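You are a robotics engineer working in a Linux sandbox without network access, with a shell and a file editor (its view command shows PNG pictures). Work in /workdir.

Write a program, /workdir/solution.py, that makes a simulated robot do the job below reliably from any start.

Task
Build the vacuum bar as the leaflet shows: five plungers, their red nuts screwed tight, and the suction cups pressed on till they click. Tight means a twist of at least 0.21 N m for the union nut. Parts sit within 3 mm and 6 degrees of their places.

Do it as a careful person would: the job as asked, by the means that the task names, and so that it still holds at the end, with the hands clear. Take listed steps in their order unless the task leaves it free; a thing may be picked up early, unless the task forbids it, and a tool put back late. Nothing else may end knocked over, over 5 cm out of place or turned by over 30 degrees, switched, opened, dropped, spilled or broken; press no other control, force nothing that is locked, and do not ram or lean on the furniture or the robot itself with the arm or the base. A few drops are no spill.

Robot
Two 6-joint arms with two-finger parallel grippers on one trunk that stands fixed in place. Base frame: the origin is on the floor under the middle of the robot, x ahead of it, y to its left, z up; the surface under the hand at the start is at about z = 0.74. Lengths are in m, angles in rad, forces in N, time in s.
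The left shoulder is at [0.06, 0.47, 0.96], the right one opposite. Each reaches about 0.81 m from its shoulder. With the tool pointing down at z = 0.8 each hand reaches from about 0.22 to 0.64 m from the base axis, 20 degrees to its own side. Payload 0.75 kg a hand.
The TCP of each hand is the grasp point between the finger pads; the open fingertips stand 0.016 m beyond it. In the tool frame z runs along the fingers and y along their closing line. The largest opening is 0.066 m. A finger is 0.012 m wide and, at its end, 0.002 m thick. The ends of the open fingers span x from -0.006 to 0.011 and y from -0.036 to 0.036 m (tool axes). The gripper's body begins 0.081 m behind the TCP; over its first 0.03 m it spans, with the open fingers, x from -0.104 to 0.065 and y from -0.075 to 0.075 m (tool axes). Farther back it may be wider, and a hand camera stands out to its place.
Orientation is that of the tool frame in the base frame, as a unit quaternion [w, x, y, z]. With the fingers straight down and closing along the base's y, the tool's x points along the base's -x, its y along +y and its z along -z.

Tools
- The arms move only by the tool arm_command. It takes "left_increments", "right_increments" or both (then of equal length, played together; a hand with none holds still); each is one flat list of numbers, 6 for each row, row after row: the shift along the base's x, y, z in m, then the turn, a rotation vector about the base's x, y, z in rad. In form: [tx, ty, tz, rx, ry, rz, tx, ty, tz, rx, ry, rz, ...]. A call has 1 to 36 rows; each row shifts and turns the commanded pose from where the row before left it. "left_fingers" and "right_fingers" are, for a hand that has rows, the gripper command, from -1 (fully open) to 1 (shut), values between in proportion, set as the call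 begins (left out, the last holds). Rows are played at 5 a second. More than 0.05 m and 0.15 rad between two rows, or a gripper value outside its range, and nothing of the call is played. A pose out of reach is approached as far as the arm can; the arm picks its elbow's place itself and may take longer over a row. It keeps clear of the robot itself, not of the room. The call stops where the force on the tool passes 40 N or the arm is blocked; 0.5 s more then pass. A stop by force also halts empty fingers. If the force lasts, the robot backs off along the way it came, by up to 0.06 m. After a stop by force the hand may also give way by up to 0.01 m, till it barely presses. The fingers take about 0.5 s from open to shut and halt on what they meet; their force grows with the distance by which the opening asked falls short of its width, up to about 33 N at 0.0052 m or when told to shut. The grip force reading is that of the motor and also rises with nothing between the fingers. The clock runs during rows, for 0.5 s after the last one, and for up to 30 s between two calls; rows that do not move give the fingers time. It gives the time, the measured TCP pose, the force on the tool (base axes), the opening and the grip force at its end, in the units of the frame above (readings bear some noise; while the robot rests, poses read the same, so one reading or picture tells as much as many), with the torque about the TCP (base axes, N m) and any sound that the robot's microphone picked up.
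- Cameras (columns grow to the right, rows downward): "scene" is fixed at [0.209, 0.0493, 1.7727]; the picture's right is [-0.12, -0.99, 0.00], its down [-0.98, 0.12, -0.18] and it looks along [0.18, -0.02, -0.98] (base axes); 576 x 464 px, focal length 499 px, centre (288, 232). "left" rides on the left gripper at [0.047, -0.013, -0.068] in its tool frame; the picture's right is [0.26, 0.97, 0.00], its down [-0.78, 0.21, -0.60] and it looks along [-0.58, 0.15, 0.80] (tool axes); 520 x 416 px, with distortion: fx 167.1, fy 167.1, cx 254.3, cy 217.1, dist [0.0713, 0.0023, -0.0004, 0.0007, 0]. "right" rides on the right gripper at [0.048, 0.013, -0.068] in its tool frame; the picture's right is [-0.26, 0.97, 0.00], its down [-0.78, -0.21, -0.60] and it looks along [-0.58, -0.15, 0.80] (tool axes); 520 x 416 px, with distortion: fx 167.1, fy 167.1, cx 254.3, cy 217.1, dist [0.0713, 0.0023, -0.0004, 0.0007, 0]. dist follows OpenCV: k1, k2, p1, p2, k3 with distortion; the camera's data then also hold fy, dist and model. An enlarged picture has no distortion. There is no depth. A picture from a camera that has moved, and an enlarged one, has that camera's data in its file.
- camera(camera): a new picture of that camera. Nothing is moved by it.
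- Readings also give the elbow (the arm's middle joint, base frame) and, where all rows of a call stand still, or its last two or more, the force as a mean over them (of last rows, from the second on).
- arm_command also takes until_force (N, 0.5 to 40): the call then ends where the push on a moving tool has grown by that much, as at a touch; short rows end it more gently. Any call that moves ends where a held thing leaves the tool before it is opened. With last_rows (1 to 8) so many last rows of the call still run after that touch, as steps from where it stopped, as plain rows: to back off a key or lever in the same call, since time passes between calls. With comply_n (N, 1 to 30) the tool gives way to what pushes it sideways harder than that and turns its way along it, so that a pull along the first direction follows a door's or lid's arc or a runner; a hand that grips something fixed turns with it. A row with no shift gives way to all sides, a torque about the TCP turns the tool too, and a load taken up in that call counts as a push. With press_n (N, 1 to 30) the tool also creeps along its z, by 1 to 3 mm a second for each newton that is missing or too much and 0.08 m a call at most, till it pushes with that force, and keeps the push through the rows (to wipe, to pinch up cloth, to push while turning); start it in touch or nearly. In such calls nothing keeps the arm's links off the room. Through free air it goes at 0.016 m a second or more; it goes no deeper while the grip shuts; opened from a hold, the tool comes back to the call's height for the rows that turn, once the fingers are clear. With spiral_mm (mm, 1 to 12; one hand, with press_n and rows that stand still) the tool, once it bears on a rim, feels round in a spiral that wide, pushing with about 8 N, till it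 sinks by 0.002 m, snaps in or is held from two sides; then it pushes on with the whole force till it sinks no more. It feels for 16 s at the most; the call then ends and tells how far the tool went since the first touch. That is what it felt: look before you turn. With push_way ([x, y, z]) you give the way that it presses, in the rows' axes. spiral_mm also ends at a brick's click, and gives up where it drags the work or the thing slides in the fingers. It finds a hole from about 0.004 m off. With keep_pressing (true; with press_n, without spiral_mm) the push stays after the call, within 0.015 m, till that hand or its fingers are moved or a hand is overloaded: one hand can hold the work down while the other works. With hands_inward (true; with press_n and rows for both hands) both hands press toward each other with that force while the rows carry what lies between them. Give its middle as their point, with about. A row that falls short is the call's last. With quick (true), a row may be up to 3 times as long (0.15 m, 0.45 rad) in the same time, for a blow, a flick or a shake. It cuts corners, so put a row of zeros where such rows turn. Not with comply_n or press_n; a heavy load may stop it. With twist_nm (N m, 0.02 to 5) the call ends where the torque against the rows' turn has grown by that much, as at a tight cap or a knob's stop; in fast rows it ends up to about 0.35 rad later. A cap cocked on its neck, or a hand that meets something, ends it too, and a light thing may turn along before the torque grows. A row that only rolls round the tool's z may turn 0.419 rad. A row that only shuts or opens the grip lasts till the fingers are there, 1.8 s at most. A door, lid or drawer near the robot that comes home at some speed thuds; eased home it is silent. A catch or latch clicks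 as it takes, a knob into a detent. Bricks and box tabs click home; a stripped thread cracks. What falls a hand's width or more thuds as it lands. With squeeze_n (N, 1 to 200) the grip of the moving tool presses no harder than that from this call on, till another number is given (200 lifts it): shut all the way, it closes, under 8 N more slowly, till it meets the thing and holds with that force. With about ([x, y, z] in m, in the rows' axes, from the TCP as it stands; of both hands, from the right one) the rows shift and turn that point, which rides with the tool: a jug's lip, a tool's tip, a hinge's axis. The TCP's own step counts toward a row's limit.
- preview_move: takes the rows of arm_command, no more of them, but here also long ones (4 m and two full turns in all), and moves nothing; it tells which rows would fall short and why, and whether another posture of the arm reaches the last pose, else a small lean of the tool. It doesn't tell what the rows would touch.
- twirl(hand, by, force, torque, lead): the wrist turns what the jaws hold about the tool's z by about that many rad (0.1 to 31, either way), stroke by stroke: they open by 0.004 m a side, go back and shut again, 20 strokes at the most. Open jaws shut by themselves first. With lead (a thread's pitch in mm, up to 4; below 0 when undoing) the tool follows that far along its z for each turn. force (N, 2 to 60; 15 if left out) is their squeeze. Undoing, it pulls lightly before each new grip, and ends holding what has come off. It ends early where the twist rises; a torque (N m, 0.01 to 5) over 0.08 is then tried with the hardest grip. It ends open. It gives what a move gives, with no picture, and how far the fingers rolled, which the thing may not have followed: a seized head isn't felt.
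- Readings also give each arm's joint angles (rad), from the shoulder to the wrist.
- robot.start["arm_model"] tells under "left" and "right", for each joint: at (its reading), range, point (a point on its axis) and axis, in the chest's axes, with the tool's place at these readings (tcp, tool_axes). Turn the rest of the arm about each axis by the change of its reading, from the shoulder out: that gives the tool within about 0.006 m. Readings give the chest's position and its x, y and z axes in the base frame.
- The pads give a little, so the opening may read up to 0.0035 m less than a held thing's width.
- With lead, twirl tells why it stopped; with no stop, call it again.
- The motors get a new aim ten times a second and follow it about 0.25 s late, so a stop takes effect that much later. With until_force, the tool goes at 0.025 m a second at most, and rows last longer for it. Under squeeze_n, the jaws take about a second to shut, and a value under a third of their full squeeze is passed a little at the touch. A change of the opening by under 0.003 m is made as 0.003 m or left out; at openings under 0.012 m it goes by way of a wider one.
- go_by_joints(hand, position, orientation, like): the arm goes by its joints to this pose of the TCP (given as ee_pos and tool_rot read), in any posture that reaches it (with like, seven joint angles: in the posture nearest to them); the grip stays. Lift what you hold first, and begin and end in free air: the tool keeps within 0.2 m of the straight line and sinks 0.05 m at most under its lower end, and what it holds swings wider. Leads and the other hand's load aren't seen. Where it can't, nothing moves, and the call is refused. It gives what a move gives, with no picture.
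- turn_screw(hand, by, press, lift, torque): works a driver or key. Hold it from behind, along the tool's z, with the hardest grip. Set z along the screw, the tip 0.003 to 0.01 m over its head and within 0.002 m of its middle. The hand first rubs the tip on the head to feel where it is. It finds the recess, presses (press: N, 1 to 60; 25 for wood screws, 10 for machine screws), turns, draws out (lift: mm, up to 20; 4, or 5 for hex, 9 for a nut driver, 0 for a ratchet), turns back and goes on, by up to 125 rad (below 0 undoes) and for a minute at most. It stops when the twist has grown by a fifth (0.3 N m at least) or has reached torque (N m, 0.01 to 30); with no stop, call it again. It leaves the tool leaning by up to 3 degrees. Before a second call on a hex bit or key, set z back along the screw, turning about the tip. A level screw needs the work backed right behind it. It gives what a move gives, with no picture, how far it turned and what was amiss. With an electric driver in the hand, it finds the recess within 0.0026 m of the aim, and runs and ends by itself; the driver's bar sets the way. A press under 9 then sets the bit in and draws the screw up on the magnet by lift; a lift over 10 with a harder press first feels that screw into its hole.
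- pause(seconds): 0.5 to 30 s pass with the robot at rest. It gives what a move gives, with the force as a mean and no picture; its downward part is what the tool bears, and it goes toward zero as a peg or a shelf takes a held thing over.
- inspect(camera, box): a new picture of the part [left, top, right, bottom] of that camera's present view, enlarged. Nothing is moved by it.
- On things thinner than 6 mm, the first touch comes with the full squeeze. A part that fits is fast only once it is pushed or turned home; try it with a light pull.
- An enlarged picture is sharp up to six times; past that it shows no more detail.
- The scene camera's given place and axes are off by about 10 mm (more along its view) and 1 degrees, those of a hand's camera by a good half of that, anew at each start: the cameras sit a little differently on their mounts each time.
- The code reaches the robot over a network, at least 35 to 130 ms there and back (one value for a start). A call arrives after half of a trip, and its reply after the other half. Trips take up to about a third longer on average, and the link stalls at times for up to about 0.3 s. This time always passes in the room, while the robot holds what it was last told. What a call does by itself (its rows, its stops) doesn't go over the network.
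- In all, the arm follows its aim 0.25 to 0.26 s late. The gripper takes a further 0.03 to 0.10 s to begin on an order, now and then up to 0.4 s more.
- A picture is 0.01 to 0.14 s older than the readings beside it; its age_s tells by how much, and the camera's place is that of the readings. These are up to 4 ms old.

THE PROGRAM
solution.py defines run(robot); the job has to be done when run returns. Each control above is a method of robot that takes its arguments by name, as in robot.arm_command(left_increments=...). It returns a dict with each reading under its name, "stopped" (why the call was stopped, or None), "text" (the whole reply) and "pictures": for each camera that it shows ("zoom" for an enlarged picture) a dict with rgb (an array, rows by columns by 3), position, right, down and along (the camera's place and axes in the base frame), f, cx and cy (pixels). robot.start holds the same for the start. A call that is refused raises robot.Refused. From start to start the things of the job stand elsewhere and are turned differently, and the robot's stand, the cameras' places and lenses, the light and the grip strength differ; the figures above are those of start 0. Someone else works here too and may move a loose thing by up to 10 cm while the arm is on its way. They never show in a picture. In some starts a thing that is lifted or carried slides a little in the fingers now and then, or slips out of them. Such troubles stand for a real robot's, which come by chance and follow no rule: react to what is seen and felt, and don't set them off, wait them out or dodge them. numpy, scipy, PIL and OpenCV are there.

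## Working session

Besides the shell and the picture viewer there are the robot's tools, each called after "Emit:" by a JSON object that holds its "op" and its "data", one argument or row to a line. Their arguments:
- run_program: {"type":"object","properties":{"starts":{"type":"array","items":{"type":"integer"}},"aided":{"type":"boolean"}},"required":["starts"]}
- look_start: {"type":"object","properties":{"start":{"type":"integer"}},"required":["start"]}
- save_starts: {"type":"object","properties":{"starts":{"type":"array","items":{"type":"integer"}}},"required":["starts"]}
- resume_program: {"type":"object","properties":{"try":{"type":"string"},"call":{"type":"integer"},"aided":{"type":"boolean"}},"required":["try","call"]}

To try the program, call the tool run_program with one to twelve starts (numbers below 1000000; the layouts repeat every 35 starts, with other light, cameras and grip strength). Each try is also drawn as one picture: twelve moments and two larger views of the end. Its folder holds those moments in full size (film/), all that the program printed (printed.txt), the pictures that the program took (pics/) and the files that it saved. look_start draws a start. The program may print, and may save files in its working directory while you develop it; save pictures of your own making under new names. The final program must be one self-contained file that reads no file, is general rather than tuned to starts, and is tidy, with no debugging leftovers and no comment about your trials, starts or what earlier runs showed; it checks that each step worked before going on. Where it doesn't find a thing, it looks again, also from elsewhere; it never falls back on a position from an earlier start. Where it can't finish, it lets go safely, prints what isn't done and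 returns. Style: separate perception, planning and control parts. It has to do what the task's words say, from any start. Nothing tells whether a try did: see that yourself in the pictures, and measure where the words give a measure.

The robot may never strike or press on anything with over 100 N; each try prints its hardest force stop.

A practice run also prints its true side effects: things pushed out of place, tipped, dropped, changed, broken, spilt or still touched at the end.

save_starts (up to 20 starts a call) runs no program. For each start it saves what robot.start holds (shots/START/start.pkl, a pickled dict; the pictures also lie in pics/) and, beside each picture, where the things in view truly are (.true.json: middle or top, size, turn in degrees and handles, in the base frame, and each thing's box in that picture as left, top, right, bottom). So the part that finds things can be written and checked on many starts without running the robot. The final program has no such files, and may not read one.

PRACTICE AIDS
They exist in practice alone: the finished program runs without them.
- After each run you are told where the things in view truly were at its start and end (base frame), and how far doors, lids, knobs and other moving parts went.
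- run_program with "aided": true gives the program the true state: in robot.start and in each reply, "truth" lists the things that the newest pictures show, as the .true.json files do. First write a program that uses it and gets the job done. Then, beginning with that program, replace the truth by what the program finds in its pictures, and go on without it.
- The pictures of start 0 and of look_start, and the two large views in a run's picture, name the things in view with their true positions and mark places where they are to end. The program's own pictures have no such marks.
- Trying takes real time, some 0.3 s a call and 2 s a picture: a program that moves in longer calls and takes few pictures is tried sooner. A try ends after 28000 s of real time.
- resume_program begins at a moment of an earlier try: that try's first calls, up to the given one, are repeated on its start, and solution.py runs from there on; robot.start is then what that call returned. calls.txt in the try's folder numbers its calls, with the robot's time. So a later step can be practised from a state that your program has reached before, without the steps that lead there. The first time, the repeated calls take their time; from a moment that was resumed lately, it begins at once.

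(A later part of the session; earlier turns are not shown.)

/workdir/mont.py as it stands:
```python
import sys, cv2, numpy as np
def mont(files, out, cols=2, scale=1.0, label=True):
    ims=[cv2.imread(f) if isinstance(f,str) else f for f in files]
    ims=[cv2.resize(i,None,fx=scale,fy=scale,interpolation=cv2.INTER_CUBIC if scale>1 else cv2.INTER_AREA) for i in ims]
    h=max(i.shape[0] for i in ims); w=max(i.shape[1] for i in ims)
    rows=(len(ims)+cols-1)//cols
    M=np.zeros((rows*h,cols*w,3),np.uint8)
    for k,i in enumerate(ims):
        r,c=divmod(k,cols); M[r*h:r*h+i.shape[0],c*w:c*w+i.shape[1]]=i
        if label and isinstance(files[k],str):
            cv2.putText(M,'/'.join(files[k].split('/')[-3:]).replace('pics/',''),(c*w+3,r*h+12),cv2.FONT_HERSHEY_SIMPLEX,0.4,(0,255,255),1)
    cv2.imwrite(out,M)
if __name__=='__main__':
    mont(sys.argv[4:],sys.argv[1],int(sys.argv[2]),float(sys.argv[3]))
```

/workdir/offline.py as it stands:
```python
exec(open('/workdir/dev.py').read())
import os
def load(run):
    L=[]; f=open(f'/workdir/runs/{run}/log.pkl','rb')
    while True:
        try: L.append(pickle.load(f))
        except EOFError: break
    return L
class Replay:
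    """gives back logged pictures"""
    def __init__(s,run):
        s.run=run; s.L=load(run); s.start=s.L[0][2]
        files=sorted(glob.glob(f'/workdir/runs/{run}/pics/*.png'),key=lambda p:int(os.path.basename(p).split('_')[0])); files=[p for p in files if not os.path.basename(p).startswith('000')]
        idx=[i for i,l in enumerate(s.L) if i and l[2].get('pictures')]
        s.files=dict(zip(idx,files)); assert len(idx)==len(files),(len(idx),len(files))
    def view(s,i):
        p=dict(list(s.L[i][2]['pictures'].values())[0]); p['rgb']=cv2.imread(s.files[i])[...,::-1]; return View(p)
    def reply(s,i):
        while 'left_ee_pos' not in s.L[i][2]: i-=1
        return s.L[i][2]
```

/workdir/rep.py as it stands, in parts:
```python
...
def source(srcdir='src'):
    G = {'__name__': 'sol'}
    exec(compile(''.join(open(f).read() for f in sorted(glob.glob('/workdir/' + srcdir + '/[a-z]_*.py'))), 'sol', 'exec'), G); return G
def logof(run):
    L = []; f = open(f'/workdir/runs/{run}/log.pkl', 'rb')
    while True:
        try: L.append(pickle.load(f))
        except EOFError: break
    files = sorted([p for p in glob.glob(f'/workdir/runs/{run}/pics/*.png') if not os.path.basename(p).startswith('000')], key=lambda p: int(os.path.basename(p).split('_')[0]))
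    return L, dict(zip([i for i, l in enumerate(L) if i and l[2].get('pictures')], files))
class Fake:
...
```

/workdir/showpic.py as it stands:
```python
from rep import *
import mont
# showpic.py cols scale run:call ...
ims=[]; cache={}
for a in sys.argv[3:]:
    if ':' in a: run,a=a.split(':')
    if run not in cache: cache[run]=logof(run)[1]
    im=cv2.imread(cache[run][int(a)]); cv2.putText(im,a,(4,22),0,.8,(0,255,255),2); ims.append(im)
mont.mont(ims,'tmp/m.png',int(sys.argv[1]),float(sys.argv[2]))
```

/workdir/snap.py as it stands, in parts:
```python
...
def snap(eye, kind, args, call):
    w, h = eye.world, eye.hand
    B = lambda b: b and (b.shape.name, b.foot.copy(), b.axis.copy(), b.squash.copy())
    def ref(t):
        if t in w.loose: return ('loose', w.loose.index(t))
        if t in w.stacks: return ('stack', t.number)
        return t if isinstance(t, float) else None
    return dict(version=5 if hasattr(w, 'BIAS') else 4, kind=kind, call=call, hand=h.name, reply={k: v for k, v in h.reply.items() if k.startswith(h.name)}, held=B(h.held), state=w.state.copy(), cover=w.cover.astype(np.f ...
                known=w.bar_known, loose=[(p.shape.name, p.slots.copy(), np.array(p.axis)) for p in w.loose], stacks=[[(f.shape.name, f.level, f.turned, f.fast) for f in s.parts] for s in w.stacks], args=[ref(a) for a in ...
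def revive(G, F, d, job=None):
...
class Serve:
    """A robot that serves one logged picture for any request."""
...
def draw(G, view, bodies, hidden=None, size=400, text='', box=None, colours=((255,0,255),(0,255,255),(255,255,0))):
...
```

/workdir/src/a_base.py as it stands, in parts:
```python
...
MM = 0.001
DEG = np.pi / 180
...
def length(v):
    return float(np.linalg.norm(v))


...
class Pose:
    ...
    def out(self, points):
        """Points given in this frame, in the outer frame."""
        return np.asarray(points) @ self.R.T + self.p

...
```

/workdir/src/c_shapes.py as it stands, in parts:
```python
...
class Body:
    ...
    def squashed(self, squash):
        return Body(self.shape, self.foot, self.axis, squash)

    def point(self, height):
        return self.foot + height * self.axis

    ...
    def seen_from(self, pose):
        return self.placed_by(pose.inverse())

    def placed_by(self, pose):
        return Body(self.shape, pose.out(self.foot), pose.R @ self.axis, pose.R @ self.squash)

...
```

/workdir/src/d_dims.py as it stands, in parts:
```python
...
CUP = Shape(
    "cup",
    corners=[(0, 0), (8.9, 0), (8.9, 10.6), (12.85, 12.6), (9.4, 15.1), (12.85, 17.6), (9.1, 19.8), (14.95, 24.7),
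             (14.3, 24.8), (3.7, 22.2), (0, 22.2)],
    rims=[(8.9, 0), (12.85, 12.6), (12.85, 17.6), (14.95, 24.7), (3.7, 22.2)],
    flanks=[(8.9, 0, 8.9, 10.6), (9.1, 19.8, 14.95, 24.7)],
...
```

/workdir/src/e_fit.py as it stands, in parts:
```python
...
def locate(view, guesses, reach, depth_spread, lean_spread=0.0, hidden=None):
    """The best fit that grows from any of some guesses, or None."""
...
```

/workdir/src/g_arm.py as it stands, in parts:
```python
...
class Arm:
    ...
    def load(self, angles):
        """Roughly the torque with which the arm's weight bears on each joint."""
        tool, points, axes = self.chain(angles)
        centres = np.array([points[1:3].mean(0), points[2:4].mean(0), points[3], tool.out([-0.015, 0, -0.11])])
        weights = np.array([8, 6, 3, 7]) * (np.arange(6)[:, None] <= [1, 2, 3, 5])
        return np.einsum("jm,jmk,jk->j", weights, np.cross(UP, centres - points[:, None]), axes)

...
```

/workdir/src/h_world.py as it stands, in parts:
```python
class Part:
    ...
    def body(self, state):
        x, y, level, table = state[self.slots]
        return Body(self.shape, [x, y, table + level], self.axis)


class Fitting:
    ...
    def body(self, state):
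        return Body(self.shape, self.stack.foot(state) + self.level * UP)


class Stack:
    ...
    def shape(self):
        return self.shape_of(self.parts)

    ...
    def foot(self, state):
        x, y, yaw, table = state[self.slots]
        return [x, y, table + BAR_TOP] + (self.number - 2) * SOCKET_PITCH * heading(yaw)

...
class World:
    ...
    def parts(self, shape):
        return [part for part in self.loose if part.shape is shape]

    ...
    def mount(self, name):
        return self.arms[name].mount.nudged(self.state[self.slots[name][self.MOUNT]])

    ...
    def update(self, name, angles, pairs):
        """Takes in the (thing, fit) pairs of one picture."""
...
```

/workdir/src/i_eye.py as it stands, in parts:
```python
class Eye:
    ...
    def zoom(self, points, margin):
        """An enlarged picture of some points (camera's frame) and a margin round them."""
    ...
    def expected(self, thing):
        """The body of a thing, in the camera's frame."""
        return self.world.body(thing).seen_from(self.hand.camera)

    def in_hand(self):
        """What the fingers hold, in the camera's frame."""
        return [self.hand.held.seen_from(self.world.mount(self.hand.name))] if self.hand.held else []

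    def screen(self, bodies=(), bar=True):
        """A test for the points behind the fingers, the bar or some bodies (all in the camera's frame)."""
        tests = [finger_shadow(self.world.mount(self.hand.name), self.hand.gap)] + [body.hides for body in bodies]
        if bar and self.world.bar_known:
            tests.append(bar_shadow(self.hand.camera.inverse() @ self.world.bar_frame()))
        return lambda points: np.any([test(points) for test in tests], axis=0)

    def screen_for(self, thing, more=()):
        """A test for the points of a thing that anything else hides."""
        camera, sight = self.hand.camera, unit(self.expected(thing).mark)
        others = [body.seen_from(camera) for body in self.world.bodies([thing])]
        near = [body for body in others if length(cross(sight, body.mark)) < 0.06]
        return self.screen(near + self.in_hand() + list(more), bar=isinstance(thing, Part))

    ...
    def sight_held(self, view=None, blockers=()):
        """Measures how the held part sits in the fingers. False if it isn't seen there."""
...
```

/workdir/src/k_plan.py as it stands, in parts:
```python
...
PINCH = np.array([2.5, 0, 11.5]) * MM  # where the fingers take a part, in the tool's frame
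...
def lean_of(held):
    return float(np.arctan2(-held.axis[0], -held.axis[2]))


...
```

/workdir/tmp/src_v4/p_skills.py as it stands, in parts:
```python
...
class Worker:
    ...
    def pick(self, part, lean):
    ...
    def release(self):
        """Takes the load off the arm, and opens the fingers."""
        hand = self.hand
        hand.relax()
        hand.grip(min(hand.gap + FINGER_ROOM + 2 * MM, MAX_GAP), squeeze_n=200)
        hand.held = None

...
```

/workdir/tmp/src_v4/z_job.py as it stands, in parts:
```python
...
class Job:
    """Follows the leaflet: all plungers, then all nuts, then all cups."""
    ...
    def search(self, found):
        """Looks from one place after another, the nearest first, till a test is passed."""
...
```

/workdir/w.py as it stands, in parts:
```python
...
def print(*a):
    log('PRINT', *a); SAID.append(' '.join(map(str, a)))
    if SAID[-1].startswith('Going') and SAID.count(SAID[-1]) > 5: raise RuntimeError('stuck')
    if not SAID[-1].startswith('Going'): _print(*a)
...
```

```bash
cd /workdir && cat an_cup.py | head -30; awk '/next_move\(cup/{c++} c==2' runs/017_start0/out.txt | cut -c1-175 | head -64
```

```text
from rep import *
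import re
for run in sys.argv[1:]:
    L,_=logof(run); lines=open(f'runs/{run}/out.txt').read().split('\n'); print(run); row=''
    for k,l in enumerate(lines):
        m=re.match(r'\[(\d+)\]\s+(.*)',l)
        if not m: continue
        i,s=int(m[1]),m[2]
        if re.match(r'[lr]\.fit\(Stack\(\d,2',s): print(row); row='  %d %s:'%(i,s[0])
        if re.match(r'[lr]\.lower_cup',s):
            e=[float(x) for x in re.search(r' e \[(.*?)\]',lines[k+1])[1].split()]
            p=[float(x) for x in re.search(r'p \[(.*?)\]',[x for x in lines[k-6:k] if ' . ' in x][-1])[1].split()]
            T=L[i][2].get('truth') or []
            c=[t for t in T if t['name']=='suction cup' and t['centre'][2]>.84 and np.hypot(t['centre'][0]-p[0]/1000,t['centre'][1]-p[1]/1000)<.03]
            pl=[t for t in T if t['name']=='spring plunger' and np.hypot(t['centre'][0]-p[0]/1000,t['centre'][1]-p[1]/1000)<.03]
            tr='(%d,%d,t%d)'%(*((np.array(c[0]['centre'])-pl[0]['centre'])[:2]*1000).round(),c[0]['tilt']) if c and pl else ''
            row+=' %s%.1f'%(tr,e[2]-6)
        if re.match(r'[lr]\.press_cup',s): row+='P'; n0=i
        if s.startswith('press_cup ->'): row+='%s%d'%(s[13],i-n0-1)
    print(row)
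[538]  .next_move(cup,(Stack(0,2),Stack(1,2),Stack(3,2),Stack(4,2))) -> (right,0,Part(cup),Fit(cup,1,51.5)) 
[538] r.pick(Part(cup),0)
[539]  . r t868 n11 p [536.4 -322.4 896.4] e [-0.3 -2.6 2.5] az 110 F [12.1 3.2 -1.3] T -0.02 gap 44.5    
[540]  r.scan() -> None cccc bar [435.2 10.3 89.8] True off [-0.8 -0.3 0.6 1.1 -0.8 -1.2] tz 739.4
[541]  sight Part(cup) True 0.63/1.00 rel [-0.5 2.5 -157.2] chg [0.1 -0.1 0.1]
[542]  . r t871 n7 p [536.0 -319.2 768.3] e [0.3 0.5 -1.1] az 110 F [2.5 0.2 2.9] T -0.01 gap 44.5    
[543]  sight Part(cup) True 0.67/1.00 rel [-0.1 -1.1 -29.0] chg [-0.0 -0.5 -0.1]
[544]  . r t872 n3 p [535.8 -319.2 752.8] e [0.3 0.7 -0.6] az 110 F [2.0 0.7 3.7] T -0.04 gap 44.5    
[545]  . r t876 n6 p [534.6 -320.4 751.1]  az 110 F [-2.1 -1.2 5.1] T 0.04 gap 23.2    squeeze_n=12
[546]  . r t878 n10 p [534.5 -321.2 900.7] e [-0.3 -0.7 -0.3] az 110 F [1.6 0.8 -5.2] T -0.02 gap 23.0    
[547]  r.sight_held() -> True pinch [-1.2 -0.1 -3.0] axis [-0.5 0.1] 0.66/0.75
[547] r.fit(Stack(1,2))
[548]  . r t883 n19 p [433.1 -59.2 901.8] e [0.1 2.5 -1.3] az -170 F [-10.8 -11.7 -2.8] T -0.00 gap 23.0    
[549]  r.sight_held(.,(Stack(1,2))) -> True pinch [-1.3 -0.1 -3.0] axis [-0.6 0.1] 0.60/0.75
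[549]  sight Stack(1,2) True 0.65/1.00 rel [1.2 0.1 -114.3] chg [-0.5 0.6 0.2]
[549]  r.line_up(Stack(1,2),.)
[550]   . r t885 n5 p [436.7 -61.0 872.5] e [1.1 -1.7 1.3] az -170 F [1.7 2.5 3.6] T -0.01 gap 25.0    
[551]   r.sight_held(.,(Stack(1,2))) -> True pinch [-0.6 0.1 -4.1] axis [0.1 0.4] 0.46/0.76
[551]   sight Stack(1,2) True 0.64/0.86 rel [-2.3 1.3 -85.2] chg [-0.1 -0.2 -0.2]
[552]   . r t887 n2 p [435.6 -60.2 862.1] e [0.5 -0.8 1.0] az -170 F [2.5 2.1 3.6] T -0.04 gap 25.9    
[553]   r.sight_held(.,(Stack(1,2))) -> False pinch [-0.6 0.1 -4.1] axis [0.1 0.4] 0.43/0.79
[553]   sight Stack(1,2) True 0.66/0.71 rel [-1.3 1.1 -74.4] chg [-0.2 0.4 0.3]
[553]  line_up -> True 
[553]  r.lower_cup(Fit(cup,1,51.5),.)
[554]   . r t893 n9 p [434.4 -56.0 853.7] e [2.9 2.8 2.6] az -170 F [8.2 9.2 8.3] T -0.00 gap 25.6    
[554]   r.press_cup(Fit(cup,1,51.5),.)
[555]    . r t894 n2 p [434.9 -57.1 853.1]  az -170 F [8.6 11.5 8.6] T 0.01 gap 25.0    squeeze_n=200
[556]    . r t895 n1 p [434.5 -56.8 853.1] e [2.4 2.2 4.2] az -170 F [3.4 5.7 10.1] T 0.00 gap 25.0    
[557]    . r t896 n1 p [434.9 -56.9 851.6] e [2.5 1.7 2.7] az -170 F [9.3 10.9 15.5] T 0.03 gap 25.0    
[558]    . r t897 n1 p [434.9 -56.9 851.6] e [2.5 1.7 2.7] az -170 F [3.0 4.8 15.3] T 0.03 gap 25.0    
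[559]    . r t898 n1 p [434.9 -56.9 851.6] e [2.5 1.7 2.7] az -170 F [-2.6 -2.3 15.7] T 0.02 gap 25.0    
[560]    . r t898 n1 p [434.7 -57.2 848.8] e [2.2 1.7 -0.1] az -170 F [1.4 2.3 17.8] T 0.02 gap 25.0  snap  
[560]   press_cup -> True 
[560]  lower_cup -> True 
[561]  . r t899 n1 p [434.4 -56.9 848.8] e [0.0 0.4 -0.0] az -170 F [-4.9 -5.1 -0.4] T -0.02 gap 25.0    
[562]  . r t901 n3 p [434.9 -57.6 848.8]  az -170 F [0.2 -0.5 -0.4] T -0.00 gap 43.0    squeeze_n=200
[563]  r.sight_top(Stack(1,3),0.0578) -> True Fit(cup,1,52.1) tilt 6.9 0.46/1.00 0.67/0.59 0.46/1.00 bar [435.0 12.4 89.6]
[564]  . r t904 n5 p [434.7 -59.5 892.6] e [-1.4 -0.9 -1.4] az -170 F [0.0 1.3 -4.6] T -0.03 gap 43.0    
[564] CHECKPOINT t 904 [2, 3, 3, 2, 2]
```

```bash
cd /workdir && cat > tmp/t5.py <<'EOF'
# held cups: which form fits, by stage
from rep import *
from snap import *
import mont
G=source(); globals().update({k:v for k,v in G.items() if k[0]!='_' and k!='run'}); ims=[]
for run in sys.argv[1:]:
    F=Fake(run); S=Serve(F); job=Job(S); n=0
    for d in pickle.load(open(f'tmp/snap_{run}.pkl','rb')):
        if d['kind']=='sight_held' and d['held'][0]=='cup':
            n+=1
            if n>14: continue
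            job,k,a=revive(G,S,d,job); S.i=d['pic']; e=k.eye; w=job.world; h=k.hand
            v=e.zoom([e.in_hand()[0].mark],.01); mount=w.mount(h.name); b=h.held.placed_by(h.pose)
            st=min(w.stacks,key=lambda s:length((w.body(s).foot-b.foot)[:2]))
            hid=e.screen([e.expected(st)],bar=False)
            fs=[locate(v,[h.held.squashed(s*Y).seen_from(mount)],3*MM,1.5*MM,3*DEG,hid) for s in (0,.05,.11,.16)]
            f=max(fs,key=lambda f:f.score); r=f.body.placed_by(mount)
            print(d['pic'],'h %.0f'%((b.foot[2]-w.body(st).point(st.shape.height)[2])*1000),'gap %.1f'%(h.gap*1000),['%.2f'%f.score for f in fs],(r.point(.014)-PINCH)*1000,np.array([lean_of(r),r.axis[1]])/DEG, 'rel',(r.placed_by(h.pose).foot-w.body(st).foot)[:2]*1000)
            ims.append(draw(G,v,[f.body],hid,320,'%d %.2f'%(d['pic'],f.score)))
        if d['kind']=='sight_top' and d['stacks'][d['args'][0][1]][-1][0]=='cup' and n<=14:
            job,k,a=revive(G,S,d,job); S.i=d['pic']; e=k.eye; w=job.world; h=k.hand; st=a[0]
            v=e.zoom([e.expected(st).mark],.01); hid=e.screen_for(st)
            f=locate(v,[e.expected(st.parts[-1])],.01,.004,4*DEG,hid)
            ims.append(draw(G,v,[f.body],hid,320,'top %d %.2f'%(d['pic'],f.score)))
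mont.mont(ims[:20],'tmp/m.png',5,1)
EOF
./py tmp/t5.py 017_start0
```

```text
523 h 44 gap 24.1 ['0.38', '0.46', '0.72', '0.46'] [1.2 0.  0.2] [14.5  0.4] rel [140.4 -58.1]
525 h 43 gap 24.1 ['0.35', '0.43', '0.69', '0.45'] [1.2 0.  0.3] [14.5  0.4] rel [-1.1  3. ]
527 h 13 gap 26.8 ['0.69', '0.47', '0.33', '0.29'] [ 1.2 -0.1 -0. ] [14.5  0.2] rel [ 1.7 -1.6]
529 h 7 gap 26.8 ['0.71', '0.48', '0.36', '0.29'] [ 1.2 -0.1 -0. ] [14.5  0.3] rel [1.1 0.4]
547 h 42 gap 23.0 ['0.42', '0.49', '0.66', '0.45'] [-1.2 -0.1 -3. ] [-0.5  0.1] rel [ 101.1 -191.1]
549 h 44 gap 23.0 ['0.37', '0.46', '0.60', '0.41'] [-1.3 -0.1 -3. ] [-0.6  0.1] rel [-1.9  1.8]
551 h 14 gap 25.0 ['0.62', '0.49', '0.35', '0.33'] [-1.5 -0.1 -2.8] [-0.6 -0. ] rel [ 2.  -0.1]
553 h 5 gap 25.9 ['0.62', '0.45', '0.37', '0.35'] [-1.2 -0.1 -3.3] [-0.5  0.1] rel [1.  0.7]
573 h 44 gap 23.2 ['0.36', '0.48', '0.59', '0.41'] [-0.2 -0.1 -2.4] [-0.7  0. ] rel [-145.9  -57.2]
575 h 44 gap 23.2 ['0.38', '0.47', '0.65', '0.44'] [-0.2 -0.1 -2.3] [-0.6  0.2] rel [ 0.5 -1. ]
577 h 12 gap 25.9 ['0.66', '0.47', '0.35', '0.32'] [-0.3 -0.1 -2.4] [-0.5  0.1] rel [0.1 0.7]
579 h 6 gap 26.1 ['0.65', '0.49', '0.38', '0.32'] [-0.3 -0.1 -2.4] [-0.5  0.2] rel [1.4 0.2]
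582 h 13 gap 25.7 ['0.40', '0.33', '0.27', '0.24'] [ 3.1  0.3 -5.7] [4.  1.4] rel [-3.1 -2.1]
584 h 3 gap 25.7 ['0.73', '0.55', '0.39', '0.31'] [ 1.3 -0.1 -4.7] [19.6  0.5] rel [3.1 3.3]
```

View /workdir/tmp/m.png

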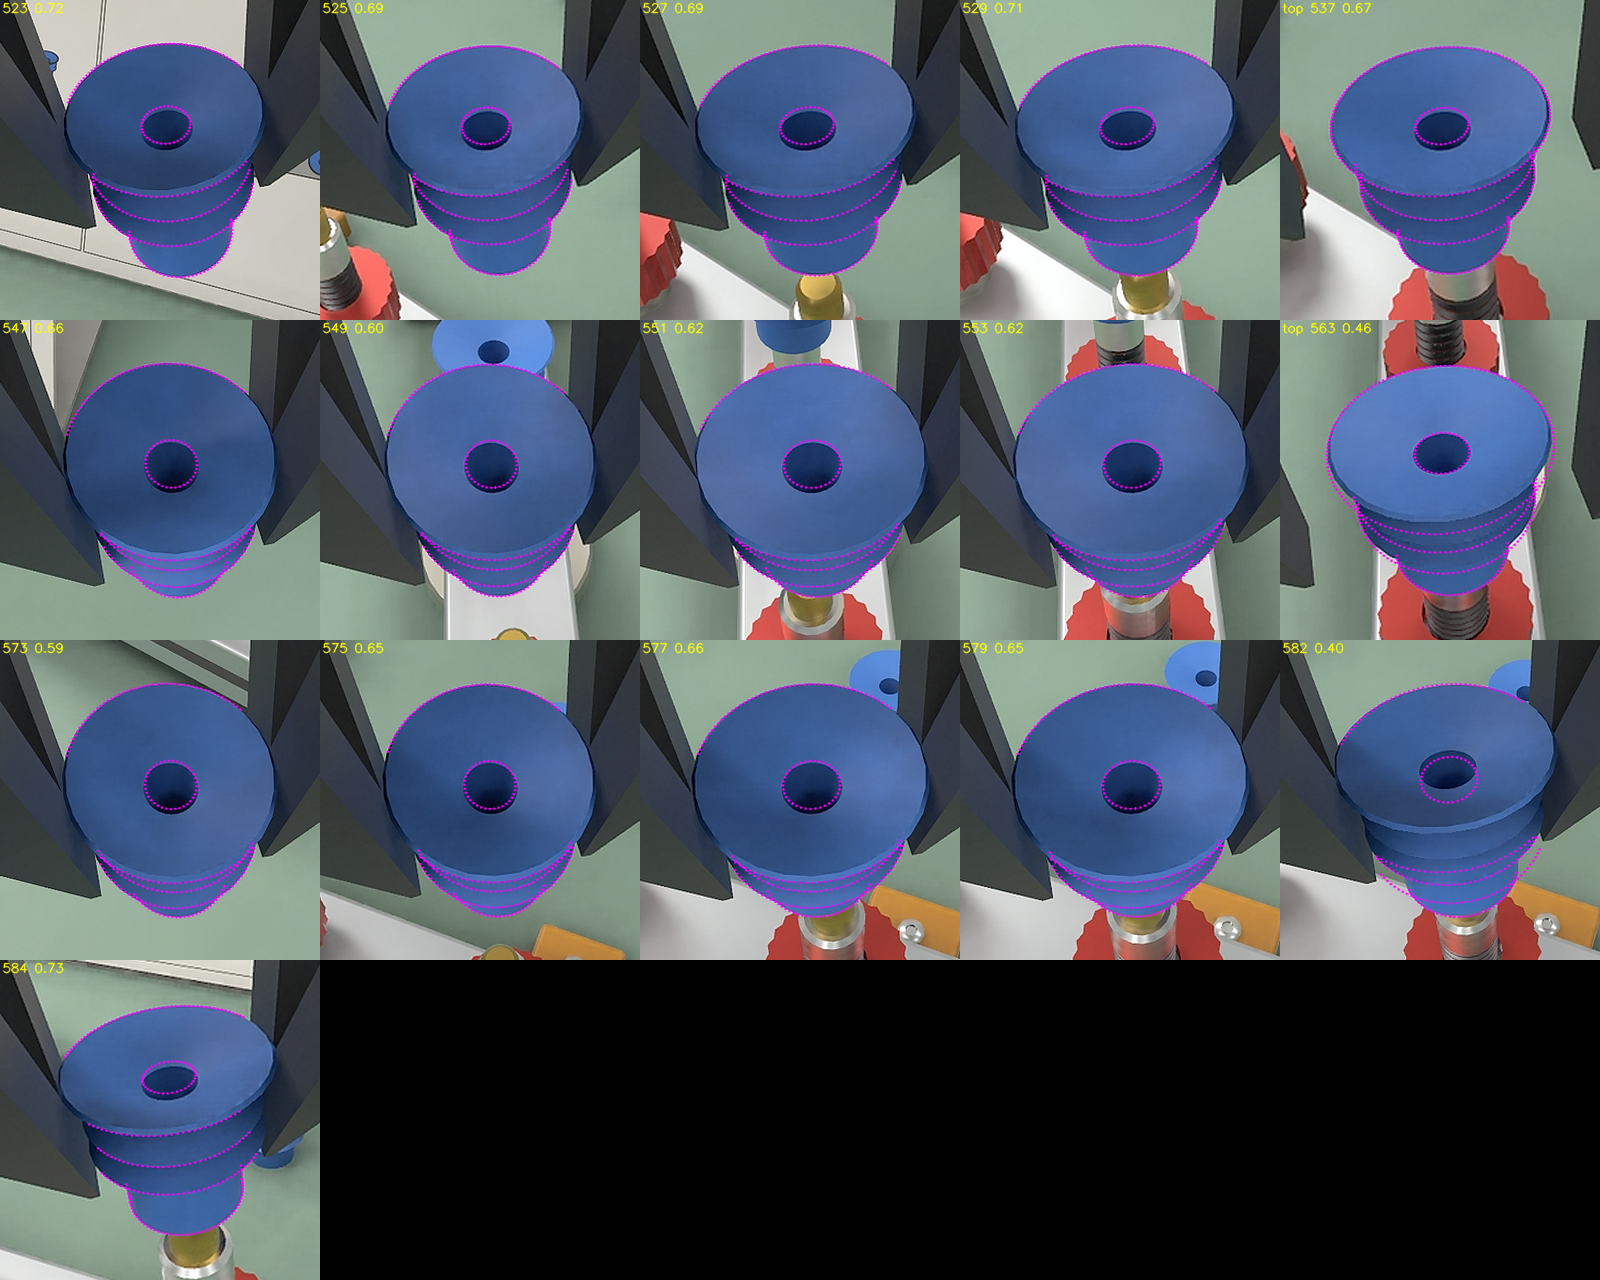

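```bash
cd /workdir && cat > tmp/t6.py <<'EOF'
from rep import *
for run in sys.argv[1:]:
    L,_=logof(run); row=[]
    for i,(n,k,r) in enumerate(L):
        if 'snap' in str(r.get('heard','')):
            h='left' if 'left_increments' in k else 'right'; p=np.array(r[h+'_ee_pos']); out=[]
            for j in range(i-12,len(L)):
                T=L[j][2].get('truth') or []
                if not L[j][2].get('pictures'): continue
                c=[t for t in T if t['name']=='suction cup' and t['centre'][2]>.84 and np.hypot(*(t['centre']-p)[:2])<.035]
                pl=[t for t in T if t['name']=='spring plunger' and np.hypot(*(t['centre']-p)[:2])<.035]
                if c and j>i: out.append('%d:t%s z%.0f'%(j,c[0].get('tilt'),c[0]['centre'][2]*1000)+(' d%s'%((np.array(c[0]['centre'])-pl[0]['centre'])[:2]*1000).round() if pl else ''))
            print(run[-1],i,out[:1],out[1:2],out[-1:])
EOF
./py tmp/t6.py 017_start0 017_start1 017_start3 017_start9 017_start5 017_start6; ./py showpic.py 3 1 017_start0:563 017_start0:537 017_start0:553
```

```text
0 534 ['537:t1 z853 d[0. 0.]'] ['540:t1 z853 d[0. 0.]'] ['702:t1 z853 d[0. 0.]']
0 560 ['563:t10 z853 d[0. 2.]'] ['566:t10 z853 d[0. 2.]'] ['702:t7 z853 d[0. 1.]']
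0 599 ['602:t2 z853 d[0. 1.]'] ['605:t2 z853 d[0. 1.]'] ['702:t2 z853 d[0. 1.]']
0 674 ['677:t1 z853 d[ 1. -1.]'] ['680:t1 z853 d[ 1. -1.]'] ['702:t1 z853']
0 699 ['702:t2 z853 d[0. 0.]'] [] ['702:t2 z853 d[0. 0.]']
1 586 ['589:t2 z853 d[0. 0.]'] ['592:t2 z853 d[0. 0.]'] ['734:t1 z853 d[0. 0.]']
1 614 ['617:t3 z853 d[0. 0.]'] ['620:t3 z853 d[0. 0.]'] ['734:t2 z853 d[0. 0.]']
1 647 ['650:t3 z853 d[0. 0.]'] ['653:t3 z853 d[0. 0.]'] ['734:t2 z853 d[0. 0.]']
1 686 ['689:t7 z853 d[1. 0.]'] ['691:t7 z853 d[1. 0.]'] ['734:t6 z853 d[1. 0.]']
1 731 ['734:t3 z853 d[1. 0.]'] [] ['734:t3 z853 d[1. 0.]']
3 855 ['858:t1 z852 d[0. 0.]'] ['862:t1 z852 d[0. 0.]'] ['1098:t0 z852 d[0. 0.]']
3 896 ['899:t2 z853 d[0. 0.]'] ['901:t2 z853 d[0. 0.]'] ['1098:t1 z853 d[0. 0.]']
3 922 ['925:t5 z853 d[1. 0.]'] ['928:t5 z853 d[1. 0.]'] ['1098:t3 z853 d[ 0. -1.]']
3 972 ['975:t1 z853 d[1. 0.]'] ['978:t1 z853 d[1. 0.]'] ['1098:t1 z853 d[1. 0.]']
3 1095 ['1098:t1 z852 d[0. 0.]'] [] ['1098:t1 z852 d[0. 0.]']
9 879 ['882:t4 z853 d[0. 0.]'] ['885:t4 z853 d[0. 0.]'] ['1063:t3 z853']
9 982 ['985:t2 z853 d[-1.  0.]'] ['987:t2 z853 d[-1.  0.]'] ['1063:t2 z853 d[-1.  0.]']
9 1009 ['1012:t1 z852 d[0. 0.]'] ['1014:t1 z852 d[0. 0.]'] ['1063:t0 z852 d[0. 0.]']
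9 1037 ['1040:t0 z852 d[1. 0.]'] ['1043:t0 z852 d[1. 0.]'] ['1063:t0 z852 d[1. 0.]']
9 1060 ['1063:t5 z853 d[ 1. -1.]'] [] ['1063:t5 z853 d[ 1. -1.]']
5 720 ['723:t4 z853 d[0. 0.]'] ['726:t4 z853 d[0. 0.]'] ['1036:t3 z853 d[0. 0.]']
5 957 ['960:t4 z853 d[0. 0.]'] ['962:t4 z853 d[0. 0.]'] ['1036:t3 z853 d[0. 0.]']
5 993 ['996:t5 z853 d[1. 0.]'] ['999:t5 z853 d[1. 0.]'] ['1036:t5 z853 d[1. 0.]']
6 590 ['593:t1 z853 d[0. 0.]'] ['596:t1 z853 d[0. 0.]'] ['983:t1 z853 d[0. 0.]']
6 648 ['651:t4 z853 d[0. 0.]'] ['655:t4 z853 d[0. 0.]'] ['983:t2 z853 d[0. 0.]']
6 733 ['736:t5 z853 d[0. 0.]'] ['740:t5 z853 d[0. 0.]'] ['983:t3 z853 d[0. 0.]']
6 967 ['970:t1 z852 d[0. 0.]'] ['973:t1 z852 d[0. 0.]'] ['983:t1 z852 d[0. 0.]']
```

View /workdir/tmp/m.png

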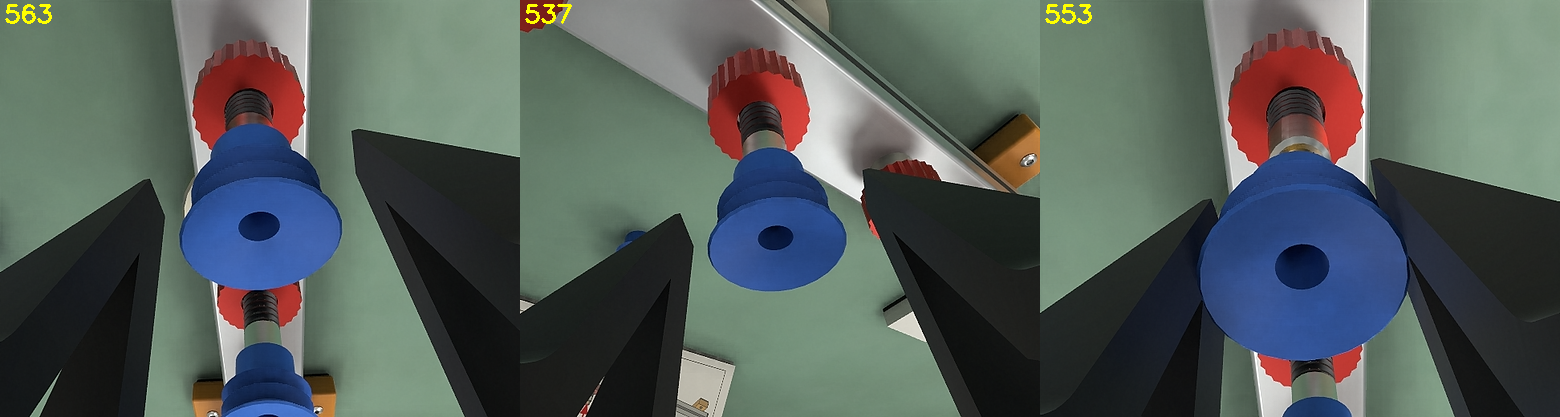

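```bash
cd /workdir
cat > tmp/t7.py <<'EOF'
from rep import *
from snap import *
import collections
G=source(); globals().update({k:v for k,v in G.items() if k[0]!='_' and k!='run'}); R=collections.defaultdict(list)
for run in sys.argv[1:]:
    F=Fake(run); S=Serve(F); job=Job(S); n=0
    for d in pickle.load(open(f'tmp/snap_{run}.pkl','rb'))[::2]:
        if d['kind']=='sight_held':
            job,k,a=revive(G,S,d,job); S.i=d['pic']; e=k.eye; w=job.world; h=k.hand
            v=e.zoom([e.in_hand()[0].mark],.01); mount=w.mount(h.name); b=h.held.placed_by(h.pose)
            st=min(w.stacks,key=lambda s:length((w.body(s).foot-b.foot)[:2]))
            hid=e.screen([e.expected(st)],bar=False)
            f=locate(v,[h.held.squashed(s*Y).seen_from(mount) for s in ((0,.055,.11,.165) if h.held.shape is CUP else (0,))],3*MM,1.5*MM,3*DEG,hid)
            R[b.shape.name].append((f.score,f.share,length(f.body.squash),h.gap*1000,int(run[-1]),d['pic']))
for k,v in R.items():
    A=np.array(v); print(k,len(A),np.percentile(A[:,0],[0,5,15,50,90]).round(2).tolist(),'share',np.percentile(A[:,1],[0,50]).round(2).tolist(), [(int(a[4]),int(a[5]),round(a[0],2)) for a in A[A[:,0]<.5]][:14])
    if k=='cup':
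        for s in np.unique(A[:,2].round(3)): B=A[abs(A[:,2]-s)<.01]; print('  ',s,len(B),np.percentile(B[:,3],[0,50,100]),np.percentile(B[:,0],[10,50]).round(2).tolist())
EOF
(./py tmp/t7.py 017_start0 017_start1 017_start3 > tmp/p0.txt & ./py tmp/t7.py 017_start5 017_start6 017_start9 > tmp/p1.txt; wait); cat tmp/p0.txt tmp/p1.txt | sed 's/np.float64//g'
```

```text
plunger 34 [0.52, 0.58, 0.6, 0.66, 0.71] share [0.53, 0.82] []
nut 40 [0.65, 0.66, 0.69, 0.73, 0.83] share [0.71, 0.75] []
cup 76 [0.35, 0.37, 0.45, 0.63, 0.7] share [0.62, 0.74] [(0, 582, (0.4)), (0, 587, (0.37)), (0, 592, (0.48)), (0, 594, (0.49)), (1, 669, (0.35)), (1, 671, (0.35)), (1, 677, (0.45)), (3, 879, (0.36)), (3, 891, (0.41)), (3, 944, (0.4)), (3, 949, (0.48)), (3, 959, (0.39)), (3, 1068, (0.46)), (3, 1070, (0.46))]
   0.0 55 [24.8 25.6 26.8] [0.4, 0.6]
   0.11 21 [22.3 23.6 25.8] [0.59, 0.69]
plunger 31 [0.54, 0.59, 0.62, 0.65, 0.72] share [0.59, 0.78] []
nut 43 [0.67, 0.68, 0.69, 0.72, 0.85] share [0.72, 0.77] []
cup 137 [0.09, 0.17, 0.34, 0.51, 0.69] share [0.49, 0.76] [(5, 668, (0.47)), (5, 670, (0.47)), (5, 673, (0.41)), (5, 678, (0.42)), (5, 688, (0.44)), (5, 690, (0.36)), (5, 694, (0.28)), (5, 795, (0.38)), (5, 800, (0.42)), (5, 802, (0.44)), (5, 810, (0.49)), (5, 812, (0.49)), (5, 817, (0.41)), (5, 821, (0.34))]
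   0.0 92 [20.9 26.1 27.8] [0.31, 0.5]
   0.055 15 [20.9 26.3 27.3] [0.16, 0.34]
   0.11 29 [21.1 23.7 26.4] [0.42, 0.63]
   0.165 1 [21.1 21.1 21.1] [0.17, 0.17]
```

```bash
cd /workdir && cat an_nut2.py; ./py an_nut2.py 017_start0 017_start1 017_start9 2>&1 | cut -c1-330 | head -70
```

```text
exec(open('/workdir/offline.py').read())
import sys,re
for run in sys.argv[1:]:
  L=load(run); lines=open(f'runs/{run}/out.txt').read().split('\n'); cur=None; print(run)
  def truth_at(js,p):
    for j in js:
        if j>=len(L): continue
        T=(L[j][2].get('truth') or []) if L[j][2].get('pictures') else []
        n=[t for t in T if t['name']=='union nut' and np.hypot(*(np.array(t['centre'][:2])-p[:2]))<.03 and t['centre'][2]>.79]
        if n: return n[0]
  for l in lines:
    m=re.match(r'\[(\d+)\]\s+(.*)',l)
    if not m: continue
    i,s=int(m[1]),m[2]
    if '.strokes(' in s: head=re.search(r'nut,(\d)',s)[1]+' '+re.search(r'-> \((\w)',s)[1]+' lean %d'%round(-float(re.search(r'\],\[(\S+)',s)[1])); tot=0; mv=[]; first=None; cnt=0
    if re.match(r'[lr]\.stroke\(',s): cur=[]; i0=i
    elif cur is not None and s.startswith('. '):
        p=np.array([float(x) for x in re.search(r'p \[(.*?)\]',s)[1].split()])/1000
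        cur.append((re.search(r'T (\S+)',s)[1],re.search(r'gap (\S+)',s)[1]))
    elif cur is not None and s.startswith('stroke ->'):
        a=truth_at(range(i0,i0-9,-1),p); n=truth_at(range(i,i+9),p)
        if a and n:
            first=first or a; mv.append((np.subtract(n['centre'],a['centre'])[:2]*1000).round().astype(int))
            if 'True' in s: print('  ',head,'past',(first['yaw']-n['yaw']+180)%360-180,'moved',(np.subtract(n['centre'],first['centre'])[:2]*1000).round(),' '.join('%d,%d'%tuple(x) for x in mv if np.abs(x).max()>1),'|',' '.join(c[0] for c in cur[-4:]))
        cur=None
017_start0
   2 l lean 20 past 26.0 moved [-3.  0.] -3,1 | 0.16 0.17 -0.11 0.08
   1 r lean 0 past 21.0 moved [-5. -2.] -2,-1 -2,0 | 0.04 0.08 0.45 0.50
   4 l lean 0 past 17.0 moved [-6.  0.] -2,0 -3,0 | 0.23 0.30 0.41 0.45
   3 l lean 0 past 18.0 moved [0. 0.]  | 0.06 0.33 0.35 0.46
   0 r lean 0 past 22.0 moved [-6. -2.] -3,-1 -2,-1 | 0.05 0.09 0.50 0.51
017_start1
   3 l lean 20 past 24.0 moved [-1.  1.]  | 0.32 0.22 0.06 -0.10
   2 r lean 0 past 75.0 moved [-4. -3.] -3,-2 | 0.00 0.12 0.45 0.56
   1 r lean 0 past 21.0 moved [-10.  -3.] -4,-1 -3,-1 -3,-1 | 0.13 0.26 0.37 0.42
   0 r lean 0 past 21.0 moved [-11.   1.] -3,-1 -6,1 | 0.11 0.34 0.40 0.54
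   4 l lean 0 past 14.0 moved [-9.  2.] -2,1 -4,1 -3,0 | 0.04 0.12 0.35 0.46
017_start9
   0 r lean 37 past 22.0 moved [1. 0.]  | 0.31 -0.01 -0.10 -0.28
   1 l lean 29 past 25.0 moved [-3.  1.]  | 0.19 0.04 -0.14 0.23
   2 l lean 15 past 24.0 moved [0. 1.]  | 0.07 -0.02 0.29 0.38
   3 l lean 0 past 15.0 moved [-4.  0.] -2,0 -2,0 | 0.04 0.12 0.38 0.42
   4 l lean 0 past 16.0 moved [-7. -1.] -3,-1 -2,0 -2,0 | 0.21 0.29 0.37 0.45
```

```bash
cd /workdir && sed -e "s/,' '.join('%d,%d'%tuple(x) for x in mv if np.abs(x).max()>1),'|',' '.join(c\[0\] for c in cur\[-4:\]))/,'|',' '.join('%d:%s'%(float(c[0])*100,c[1][1:]) for c in (prev[-4:]+[('9.99','--')]+cur)[-13:]))/" -e "s/^        cur=None/        prev=cur; cur=None/" an_nut2.py > an_nut3.py; ./py an_nut3.py 017_start0 017_start1 017_start9 017_start3 017_start5 017_start6 017_start7 2>&1 | sed 's/999:-/||/' | cut -c1-200; grep -h "gf\|finger_force" runs/017_start0/out.txt | head -2
```

```text
017_start0
   2 l lean 20 past 26.0 moved [-3.  0.] | -3:8.4 4:8.1 21:7.9 28:7.9 40:8.1 38:8.3 41:9.0 -3:8.6 8:7.7 16:7.5 17:6.5 -11:3.9 8:2.9
   1 r lean 0 past 21.0 moved [-5. -2.] | -1:9.2 || 4:8.6 4:8.6 8:8.6 45:8.6 50:8.8
   4 l lean 0 past 17.0 moved [-6.  0.] | 8:9.2 || 4:8.8 5:8.8 15:8.8 23:8.8 30:8.8 41:8.8 45:9.0
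   3 l lean 0 past 18.0 moved [0. 0.] | 4:7.9 || -1:8.6 9:8.6 6:8.6 33:8.1 35:8.1 46:8.1
   0 r lean 0 past 22.0 moved [-6. -2.] | 10:9.2 || 3:8.4 5:8.3 9:8.3 50:8.3 51:8.6
017_start1
   3 l lean 20 past 24.0 moved [-1.  1.] | 41:9.0 19:9.4 11:9.4 || 48:8.6 28:9.1 11:9.3 -7:8.8 9:8.1 32:8.6 22:9.3 6:9.5 -10:8.8
   2 r lean 0 past 75.0 moved [-4. -3.] | 4:7.9 || 3:8.1 4:7.9 4:7.9 3:7.9 2:7.9 0:7.9 12:7.9 45:8.1 56:8.1
   1 r lean 0 past 21.0 moved [-10.  -3.] | 3:7.9 || 0:7.9 9:7.9 10:7.9 13:7.9 26:7.9 37:7.9 42:7.9
   0 r lean 0 past 21.0 moved [-11.   1.] | 6:7.9 || 0:7.8 10:7.6 11:7.6 34:7.6 40:7.6 54:7.8
   4 l lean 0 past 14.0 moved [-9.  2.] | 6:7.9 || 3:8.8 4:8.8 12:8.1 35:8.1 46:8.1
017_start9
   0 r lean 37 past 22.0 moved [1. 0.] | 27:8.6 11:9.3 0:9.3 -8:8.6 || 17:9.3 -3:8.6 7:8.2 31:9.0 -1:9.4 -10:9.3 -28:8.3
   1 l lean 29 past 25.0 moved [-3.  1.] | 28:8.1 39:8.3 25:9.0 19:9.3 || 32:8.8 19:9.3 4:9.3 -14:8.3 23:8.3
   2 l lean 15 past 24.0 moved [0. 1.] | 13:9.3 20:9.3 9:9.0 13:8.1 32:8.1 47:8.1 51:8.3 35:9.0 25:9.3 7:9.3 -2:8.6 28:8.2 38:8.8
   3 l lean 0 past 15.0 moved [-4.  0.] | 0:8.1 || 7:8.5 4:8.2 12:8.1 38:8.1 42:8.1
   4 l lean 0 past 16.0 moved [-7. -1.] | 2:8.1 || 0:8.2 0:8.1 10:8.1 21:8.1 28:8.1 37:8.1 45:8.1
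017_start3
   0 r lean 40 past 28.0 moved [-10.  -4.] | 20:8.1 15:8.4 -5:7.8 -4:7.4 || 37:8.3 28:8.9 8:9.0
   1 l lean 24 past 26.0 moved [ 0. -1.] | -20:8.3 28:8.3 35:9.0 16:9.0 || 22:8.1 49:8.4 32:8.9 14:9.2 -8:8.3
   2 l lean 0 past 96.0 moved [-9.  8.] | 3:7.8 5:7.8 3:7.8 7:7.8 1:7.8 -1:7.8 8:7.8 28:7.8 12:7.8 28:7.8 43:7.8 28:7.8 56:7.8
   3 l lean 0 past 19.0 moved [-5.  1.] | 1:7.8 || 0:8.0 5:8.0 11:8.0 46:8.0 54:7.8
   4 l lean 0 past 18.0 moved [-2.  1.] | 9:8.7 || -1:8.0 3:8.0 16:8.0 28:8.0 36:8.0 44:8.0
017_start5
   2 l lean 0 past 81.0 moved [-13.  10.] | 6:7.9 || 9:7.9 6:7.9 6:7.9 3:7.9 9:7.9 7:7.9 24:7.9 31:7.9 44:7.9 46:7.9
   0 r lean 15 past 25.0 moved [-2. -1.] | 4:8.5 28:7.9 36:8.2 42:7.9 || 34:8.2 52:7.9 57:8.2
   4 l lean 0 past 16.0 moved [-6.  2.] | 3:7.9 || 3:7.9 2:7.9 4:7.9 16:7.9 26:7.9 35:7.9 41:7.9 46:7.9
   3 l lean 0 past 17.0 moved [-4.  2.] | 4:9.1 || -1:9.1 0:9.1 10:9.1 34:9.1 22:9.1 15:8.8 10:7.9 28:7.9 42:7.9 46:7.9
   1 l lean 20 past 28.0 moved [-5.  0.] | 39:7.9 50:8.2 43:8.5 || 3:8.8 17:8.2 35:8.5 30:9.1 20:9.4 -2:8.5 8:8.2 9:7.9 -11:6.7
017_start6
   1 l lean 15 past 27.0 moved [-18.   4.] | 32:8.3 40:8.6 24:9.0 || 28:9.2 20:9.5 5:9.5 -9:8.6 28:8.4 28:9.2 1:9.2 -5:8.3 6:8.1
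   3 l lean 0 past 18.0 moved [-1.  1.] | 1:9.0 || 6:9.2 6:9.2 10:9.2 19:9.3 14:9.2 5:9.0 36:8.1 45:8.1
   2 l lean 0 past 17.0 moved [0. 0.] | 5:8.1 || 7:8.1 7:8.1 23:8.1 26:8.1 34:8.1 38:8.1 46:8.1
   0 r lean 0 past 20.0 moved [-5. -1.] | 8:8.1 || 2:8.1 3:8.1 3:7.9 13:7.9 35:8.1 43:8.1
   4 l lean 0 past 15.0 moved [-5.  2.] | 8:8.1 || 10:8.1 -3:8.1 10:8.1 24:8.1 34:8.1 43:8.1
017_start7
   1 l lean 0 past 36.0 moved [-5. -2.] | 5:8.4 18:8.4 26:8.4 34:8.4 36:8.6 32:8.8 31:8.8 9:8.0 26:7.7 33:7.4 42:7.3 21:6.7 51:6.7
   3 l lean 0 past 17.0 moved [-1.  3.] | 5:8.0 || 10:8.0 9:8.0 12:8.0 10:8.0 28:8.0 34:8.0 41:8.0 36:8.3
   2 l lean 0 past 17.0 moved [-4.  4.] | 4:8.6 || 2:8.0 12:8.0 18:8.0 35:8.0 39:8.0 44:8.0
   4 l lean 0 past 18.0 moved [-3.  0.] | 1:9.0 || -1:8.0 -5:8.0 6:8.0 35:8.1 51:8.1
```

```bash
cd /workdir && cat > tmp/t8.py <<'EOF'
import re,sys,numpy as np
for run in sys.argv[1:]:
    last=None; out=[]; n=0
    for l in open(f'runs/{run}/out.txt'):
        if '.pick(' in l: last=None; k=0; lean=float(re.search(r'\),(\S+)\)',l)[1])*57.3; what=re.search(r'Part\((\w)',l)[1]; n+=1
        m=re.search(r'^\[(\d+)\].*sight_held.*-> (\w+) pinch \[(.*?)\] axis \[(.*?)\]',l)
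        if m and k<2:
            v=np.array([float(x) for x in (m[3]+' '+m[4]).split()]); ref=last if last is not None else np.array([0,0,0,lean,0])
            d=v-ref; k+=1; last=v
            if m[2]!='True' or np.abs(d[:3]).max()>(3.5 if k==1 else 1) or abs(d[3])>(5 if k==1 else 2): out.append('%s%s/%d %s%s'%(what,m[1],k,'' if m[2]=='True' else 'F',d.round(0).astype(int).tolist()))
    print(run,n,' '.join(out))
EOF
./py tmp/t8.py $(cd runs; ls -d 01[4-7]_start*)
```

```text
014_start0 66 p198/1 [-5, 0, 0, 0, 1]
014_start7 70 n399/2 [0, 0, 0, -2, -1]
015_start0 0 
016_start0 6 
016_start3 10 
016_start4 21 c705/2 F[0, 0, 0, 0, 0] c726/1 F[-2, 0, 0, 0, 0] c728/2 F[0, 0, 0, 0, 0] c749/1 F[-1, -1, 0, 0, 0] c751/2 F[0, 0, 0, 0, 0] c770/1 F[-1, 1, -5, 0, 0] c772/2 F[0, 0, 0, 0, 0] c799/1 F[-1, -1, 0, 0, 0] c801/2 F[0, 0, 0, 0, 0] c824/1 F[0, 1, 0, 0, 0] c826/2 F[0, 0, 0, 0, 0] c848/1 F[0, -2, -1, 0, 0] c850/2 F[0, 0, 0, 0, 0]
016_start9 8 
017_start0 16 
017_start1 16 c630/1 [-4, 0, -5, -1, 0]Traceback (most recent call last):
  File "/workdir/tmp/t8.py", line 5, in <module>
    if '.pick(' in l: last=None; k=0; lean=float(re.search(r'\),(\S+)\)',l)[1])*57.3; what=re.search(r'Part\((\w)',l)[1]; n+=1
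                                                 ~~~~~~~~~~~~~~~~~~~~~~~~~~^^^
TypeError: 'NoneType' object is not subscriptable
```

```bash
cd /workdir && sed -i "s/if '.pick(' in l:/if '.pick(Part' in l:/" tmp/t8.py && ./py tmp/t8.py $(cd runs; ls -d 017_start*); cat > tmp/t9.py <<'EOF'
# gap changes in free strokes
import re,sys,numpy as np
for run in sys.argv[1:]:
    row=[]
    L=open(f'runs/{run}/out.txt').read().split('\n')
    for k,l in enumerate(L):
        if re.search(r'[lr]\.stroke\(',l) and 'False)' in l:
            g0=float(re.search(r'gap (\S+)',L[k-1])[1]); g1=float(re.search(r'gap (\S+)',L[k+1])[1]); arc=float(re.search(r'\),(\S+?),\(',l)[1])
            if 'stroke ->' in L[k+2]: row.append('%.1f>%+.1f'%(g0-20,g1-g0))
            else: row.append('(arc %.1f)'%arc)
    print(run,' '.join(row))
EOF
./py tmp/t9.py $(cd runs; ls -d 017_start*)
```

```text
017_start0 16 
017_start1 16 c630/1 [-4, 0, -5, -1, 0]
017_start2 7 p233/1 [5, 0, 8, 0, 0]
017_start3 21 c870/1 [-4, 0, -3, -1, 0]
017_start5 22 n547/2 [-1, 0, 1, 0, 0] c736/1 [4, 0, 1, 0, 2] c940/1 [0, 0, -4, 0, 0] c974/1 [-2, 0, -4, 0, 0]
017_start6 21 p108/2 [0, 0, 3, 0, 0] p150/2 [0, 0, 1, 0, 0]
017_start7 9 
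017_start9 16 
017_start0 8.6>-0.2 9.0>+0.0 9.2>+0.0 9.0>+0.0 8.4>-0.1 8.1>+0.0 8.6>-0.5 (arc 2.6)
017_start1 8.8>-0.3 8.1>+0.0 8.1>+0.0 8.1>+0.0 8.1>+0.0 8.3>-0.2 8.1>+0.0 (arc 2.4) (arc 2.4)
017_start2 
017_start3 8.8>-0.1 7.8>+0.0 8.4>-0.4 8.8>-0.6 8.7>-0.1 9.0>+0.0 9.2>+0.0 8.7>-0.5 8.2>-0.2 8.8>-0.2 9.0>+0.0 9.2>+0.0 8.8>-0.5 8.2>-0.2 8.7>-0.3 8.9>+0.0 (arc 1.1) (arc 1.1) (arc 1.1) 9.2>+0.0 9.2>+0.0 9.0>+0.0 8.8>-0.1 8.4>-0.4 8.0>+0.0 8.1>-0.1 8.3>-0.2 8.3>-0.2 8.2>-0.2 (arc 1.8) (arc 1.8)
017_start5 8.8>+0.0 8.2>-0.3 9.1>+0.0 7.9>+0.0 9.1>+0.0 8.5>-0.3 (arc 2.8) (arc 2.8) 8.8>+0.0 9.1>+0.0 9.1>+0.0 9.1>+0.0 8.8>+0.0 8.2>-0.3 7.9>+0.0 (arc 2.4) (arc 2.4)
017_start6 8.8>-0.7 9.2>+0.0 8.1>+0.0 9.2>+0.0 8.4>-0.3 9.2>+0.0 (arc 2.8) (arc 2.8)
017_start7 
017_start9 8.1>+0.0 9.1>+0.0 9.0>-0.4 8.5>-0.2 9.3>+0.0 8.6>-0.5 9.0>-0.2 9.3>+0.0 8.1>+0.0 9.0>+0.0 9.1>+0.0 (arc 1.7) (arc 1.7) 8.8>-0.2 8.6>+0.0 9.1>-0.1 8.5>-0.2 9.3>+0.0 8.1>+0.0 9.3>+0.0 8.1>+0.0 9.3>+0.0 8.1>+0.0 9.3>+0.0 8.1>+0.0 9.3>+0.0 8.3>-0.1 9.1>+0.0 8.5>-0.4 9.3>+0.0 8.3>-0.2 9.3>+0.0 (arc 1.0) (arc 1.0) (arc 1.0) 9.1>+0.0 8.3>-0.2 8.8>-0.2 9.3>+0.0 8.6>-0.1 8.3>-0.2 (arc 2.7) (arc 2.7)
```

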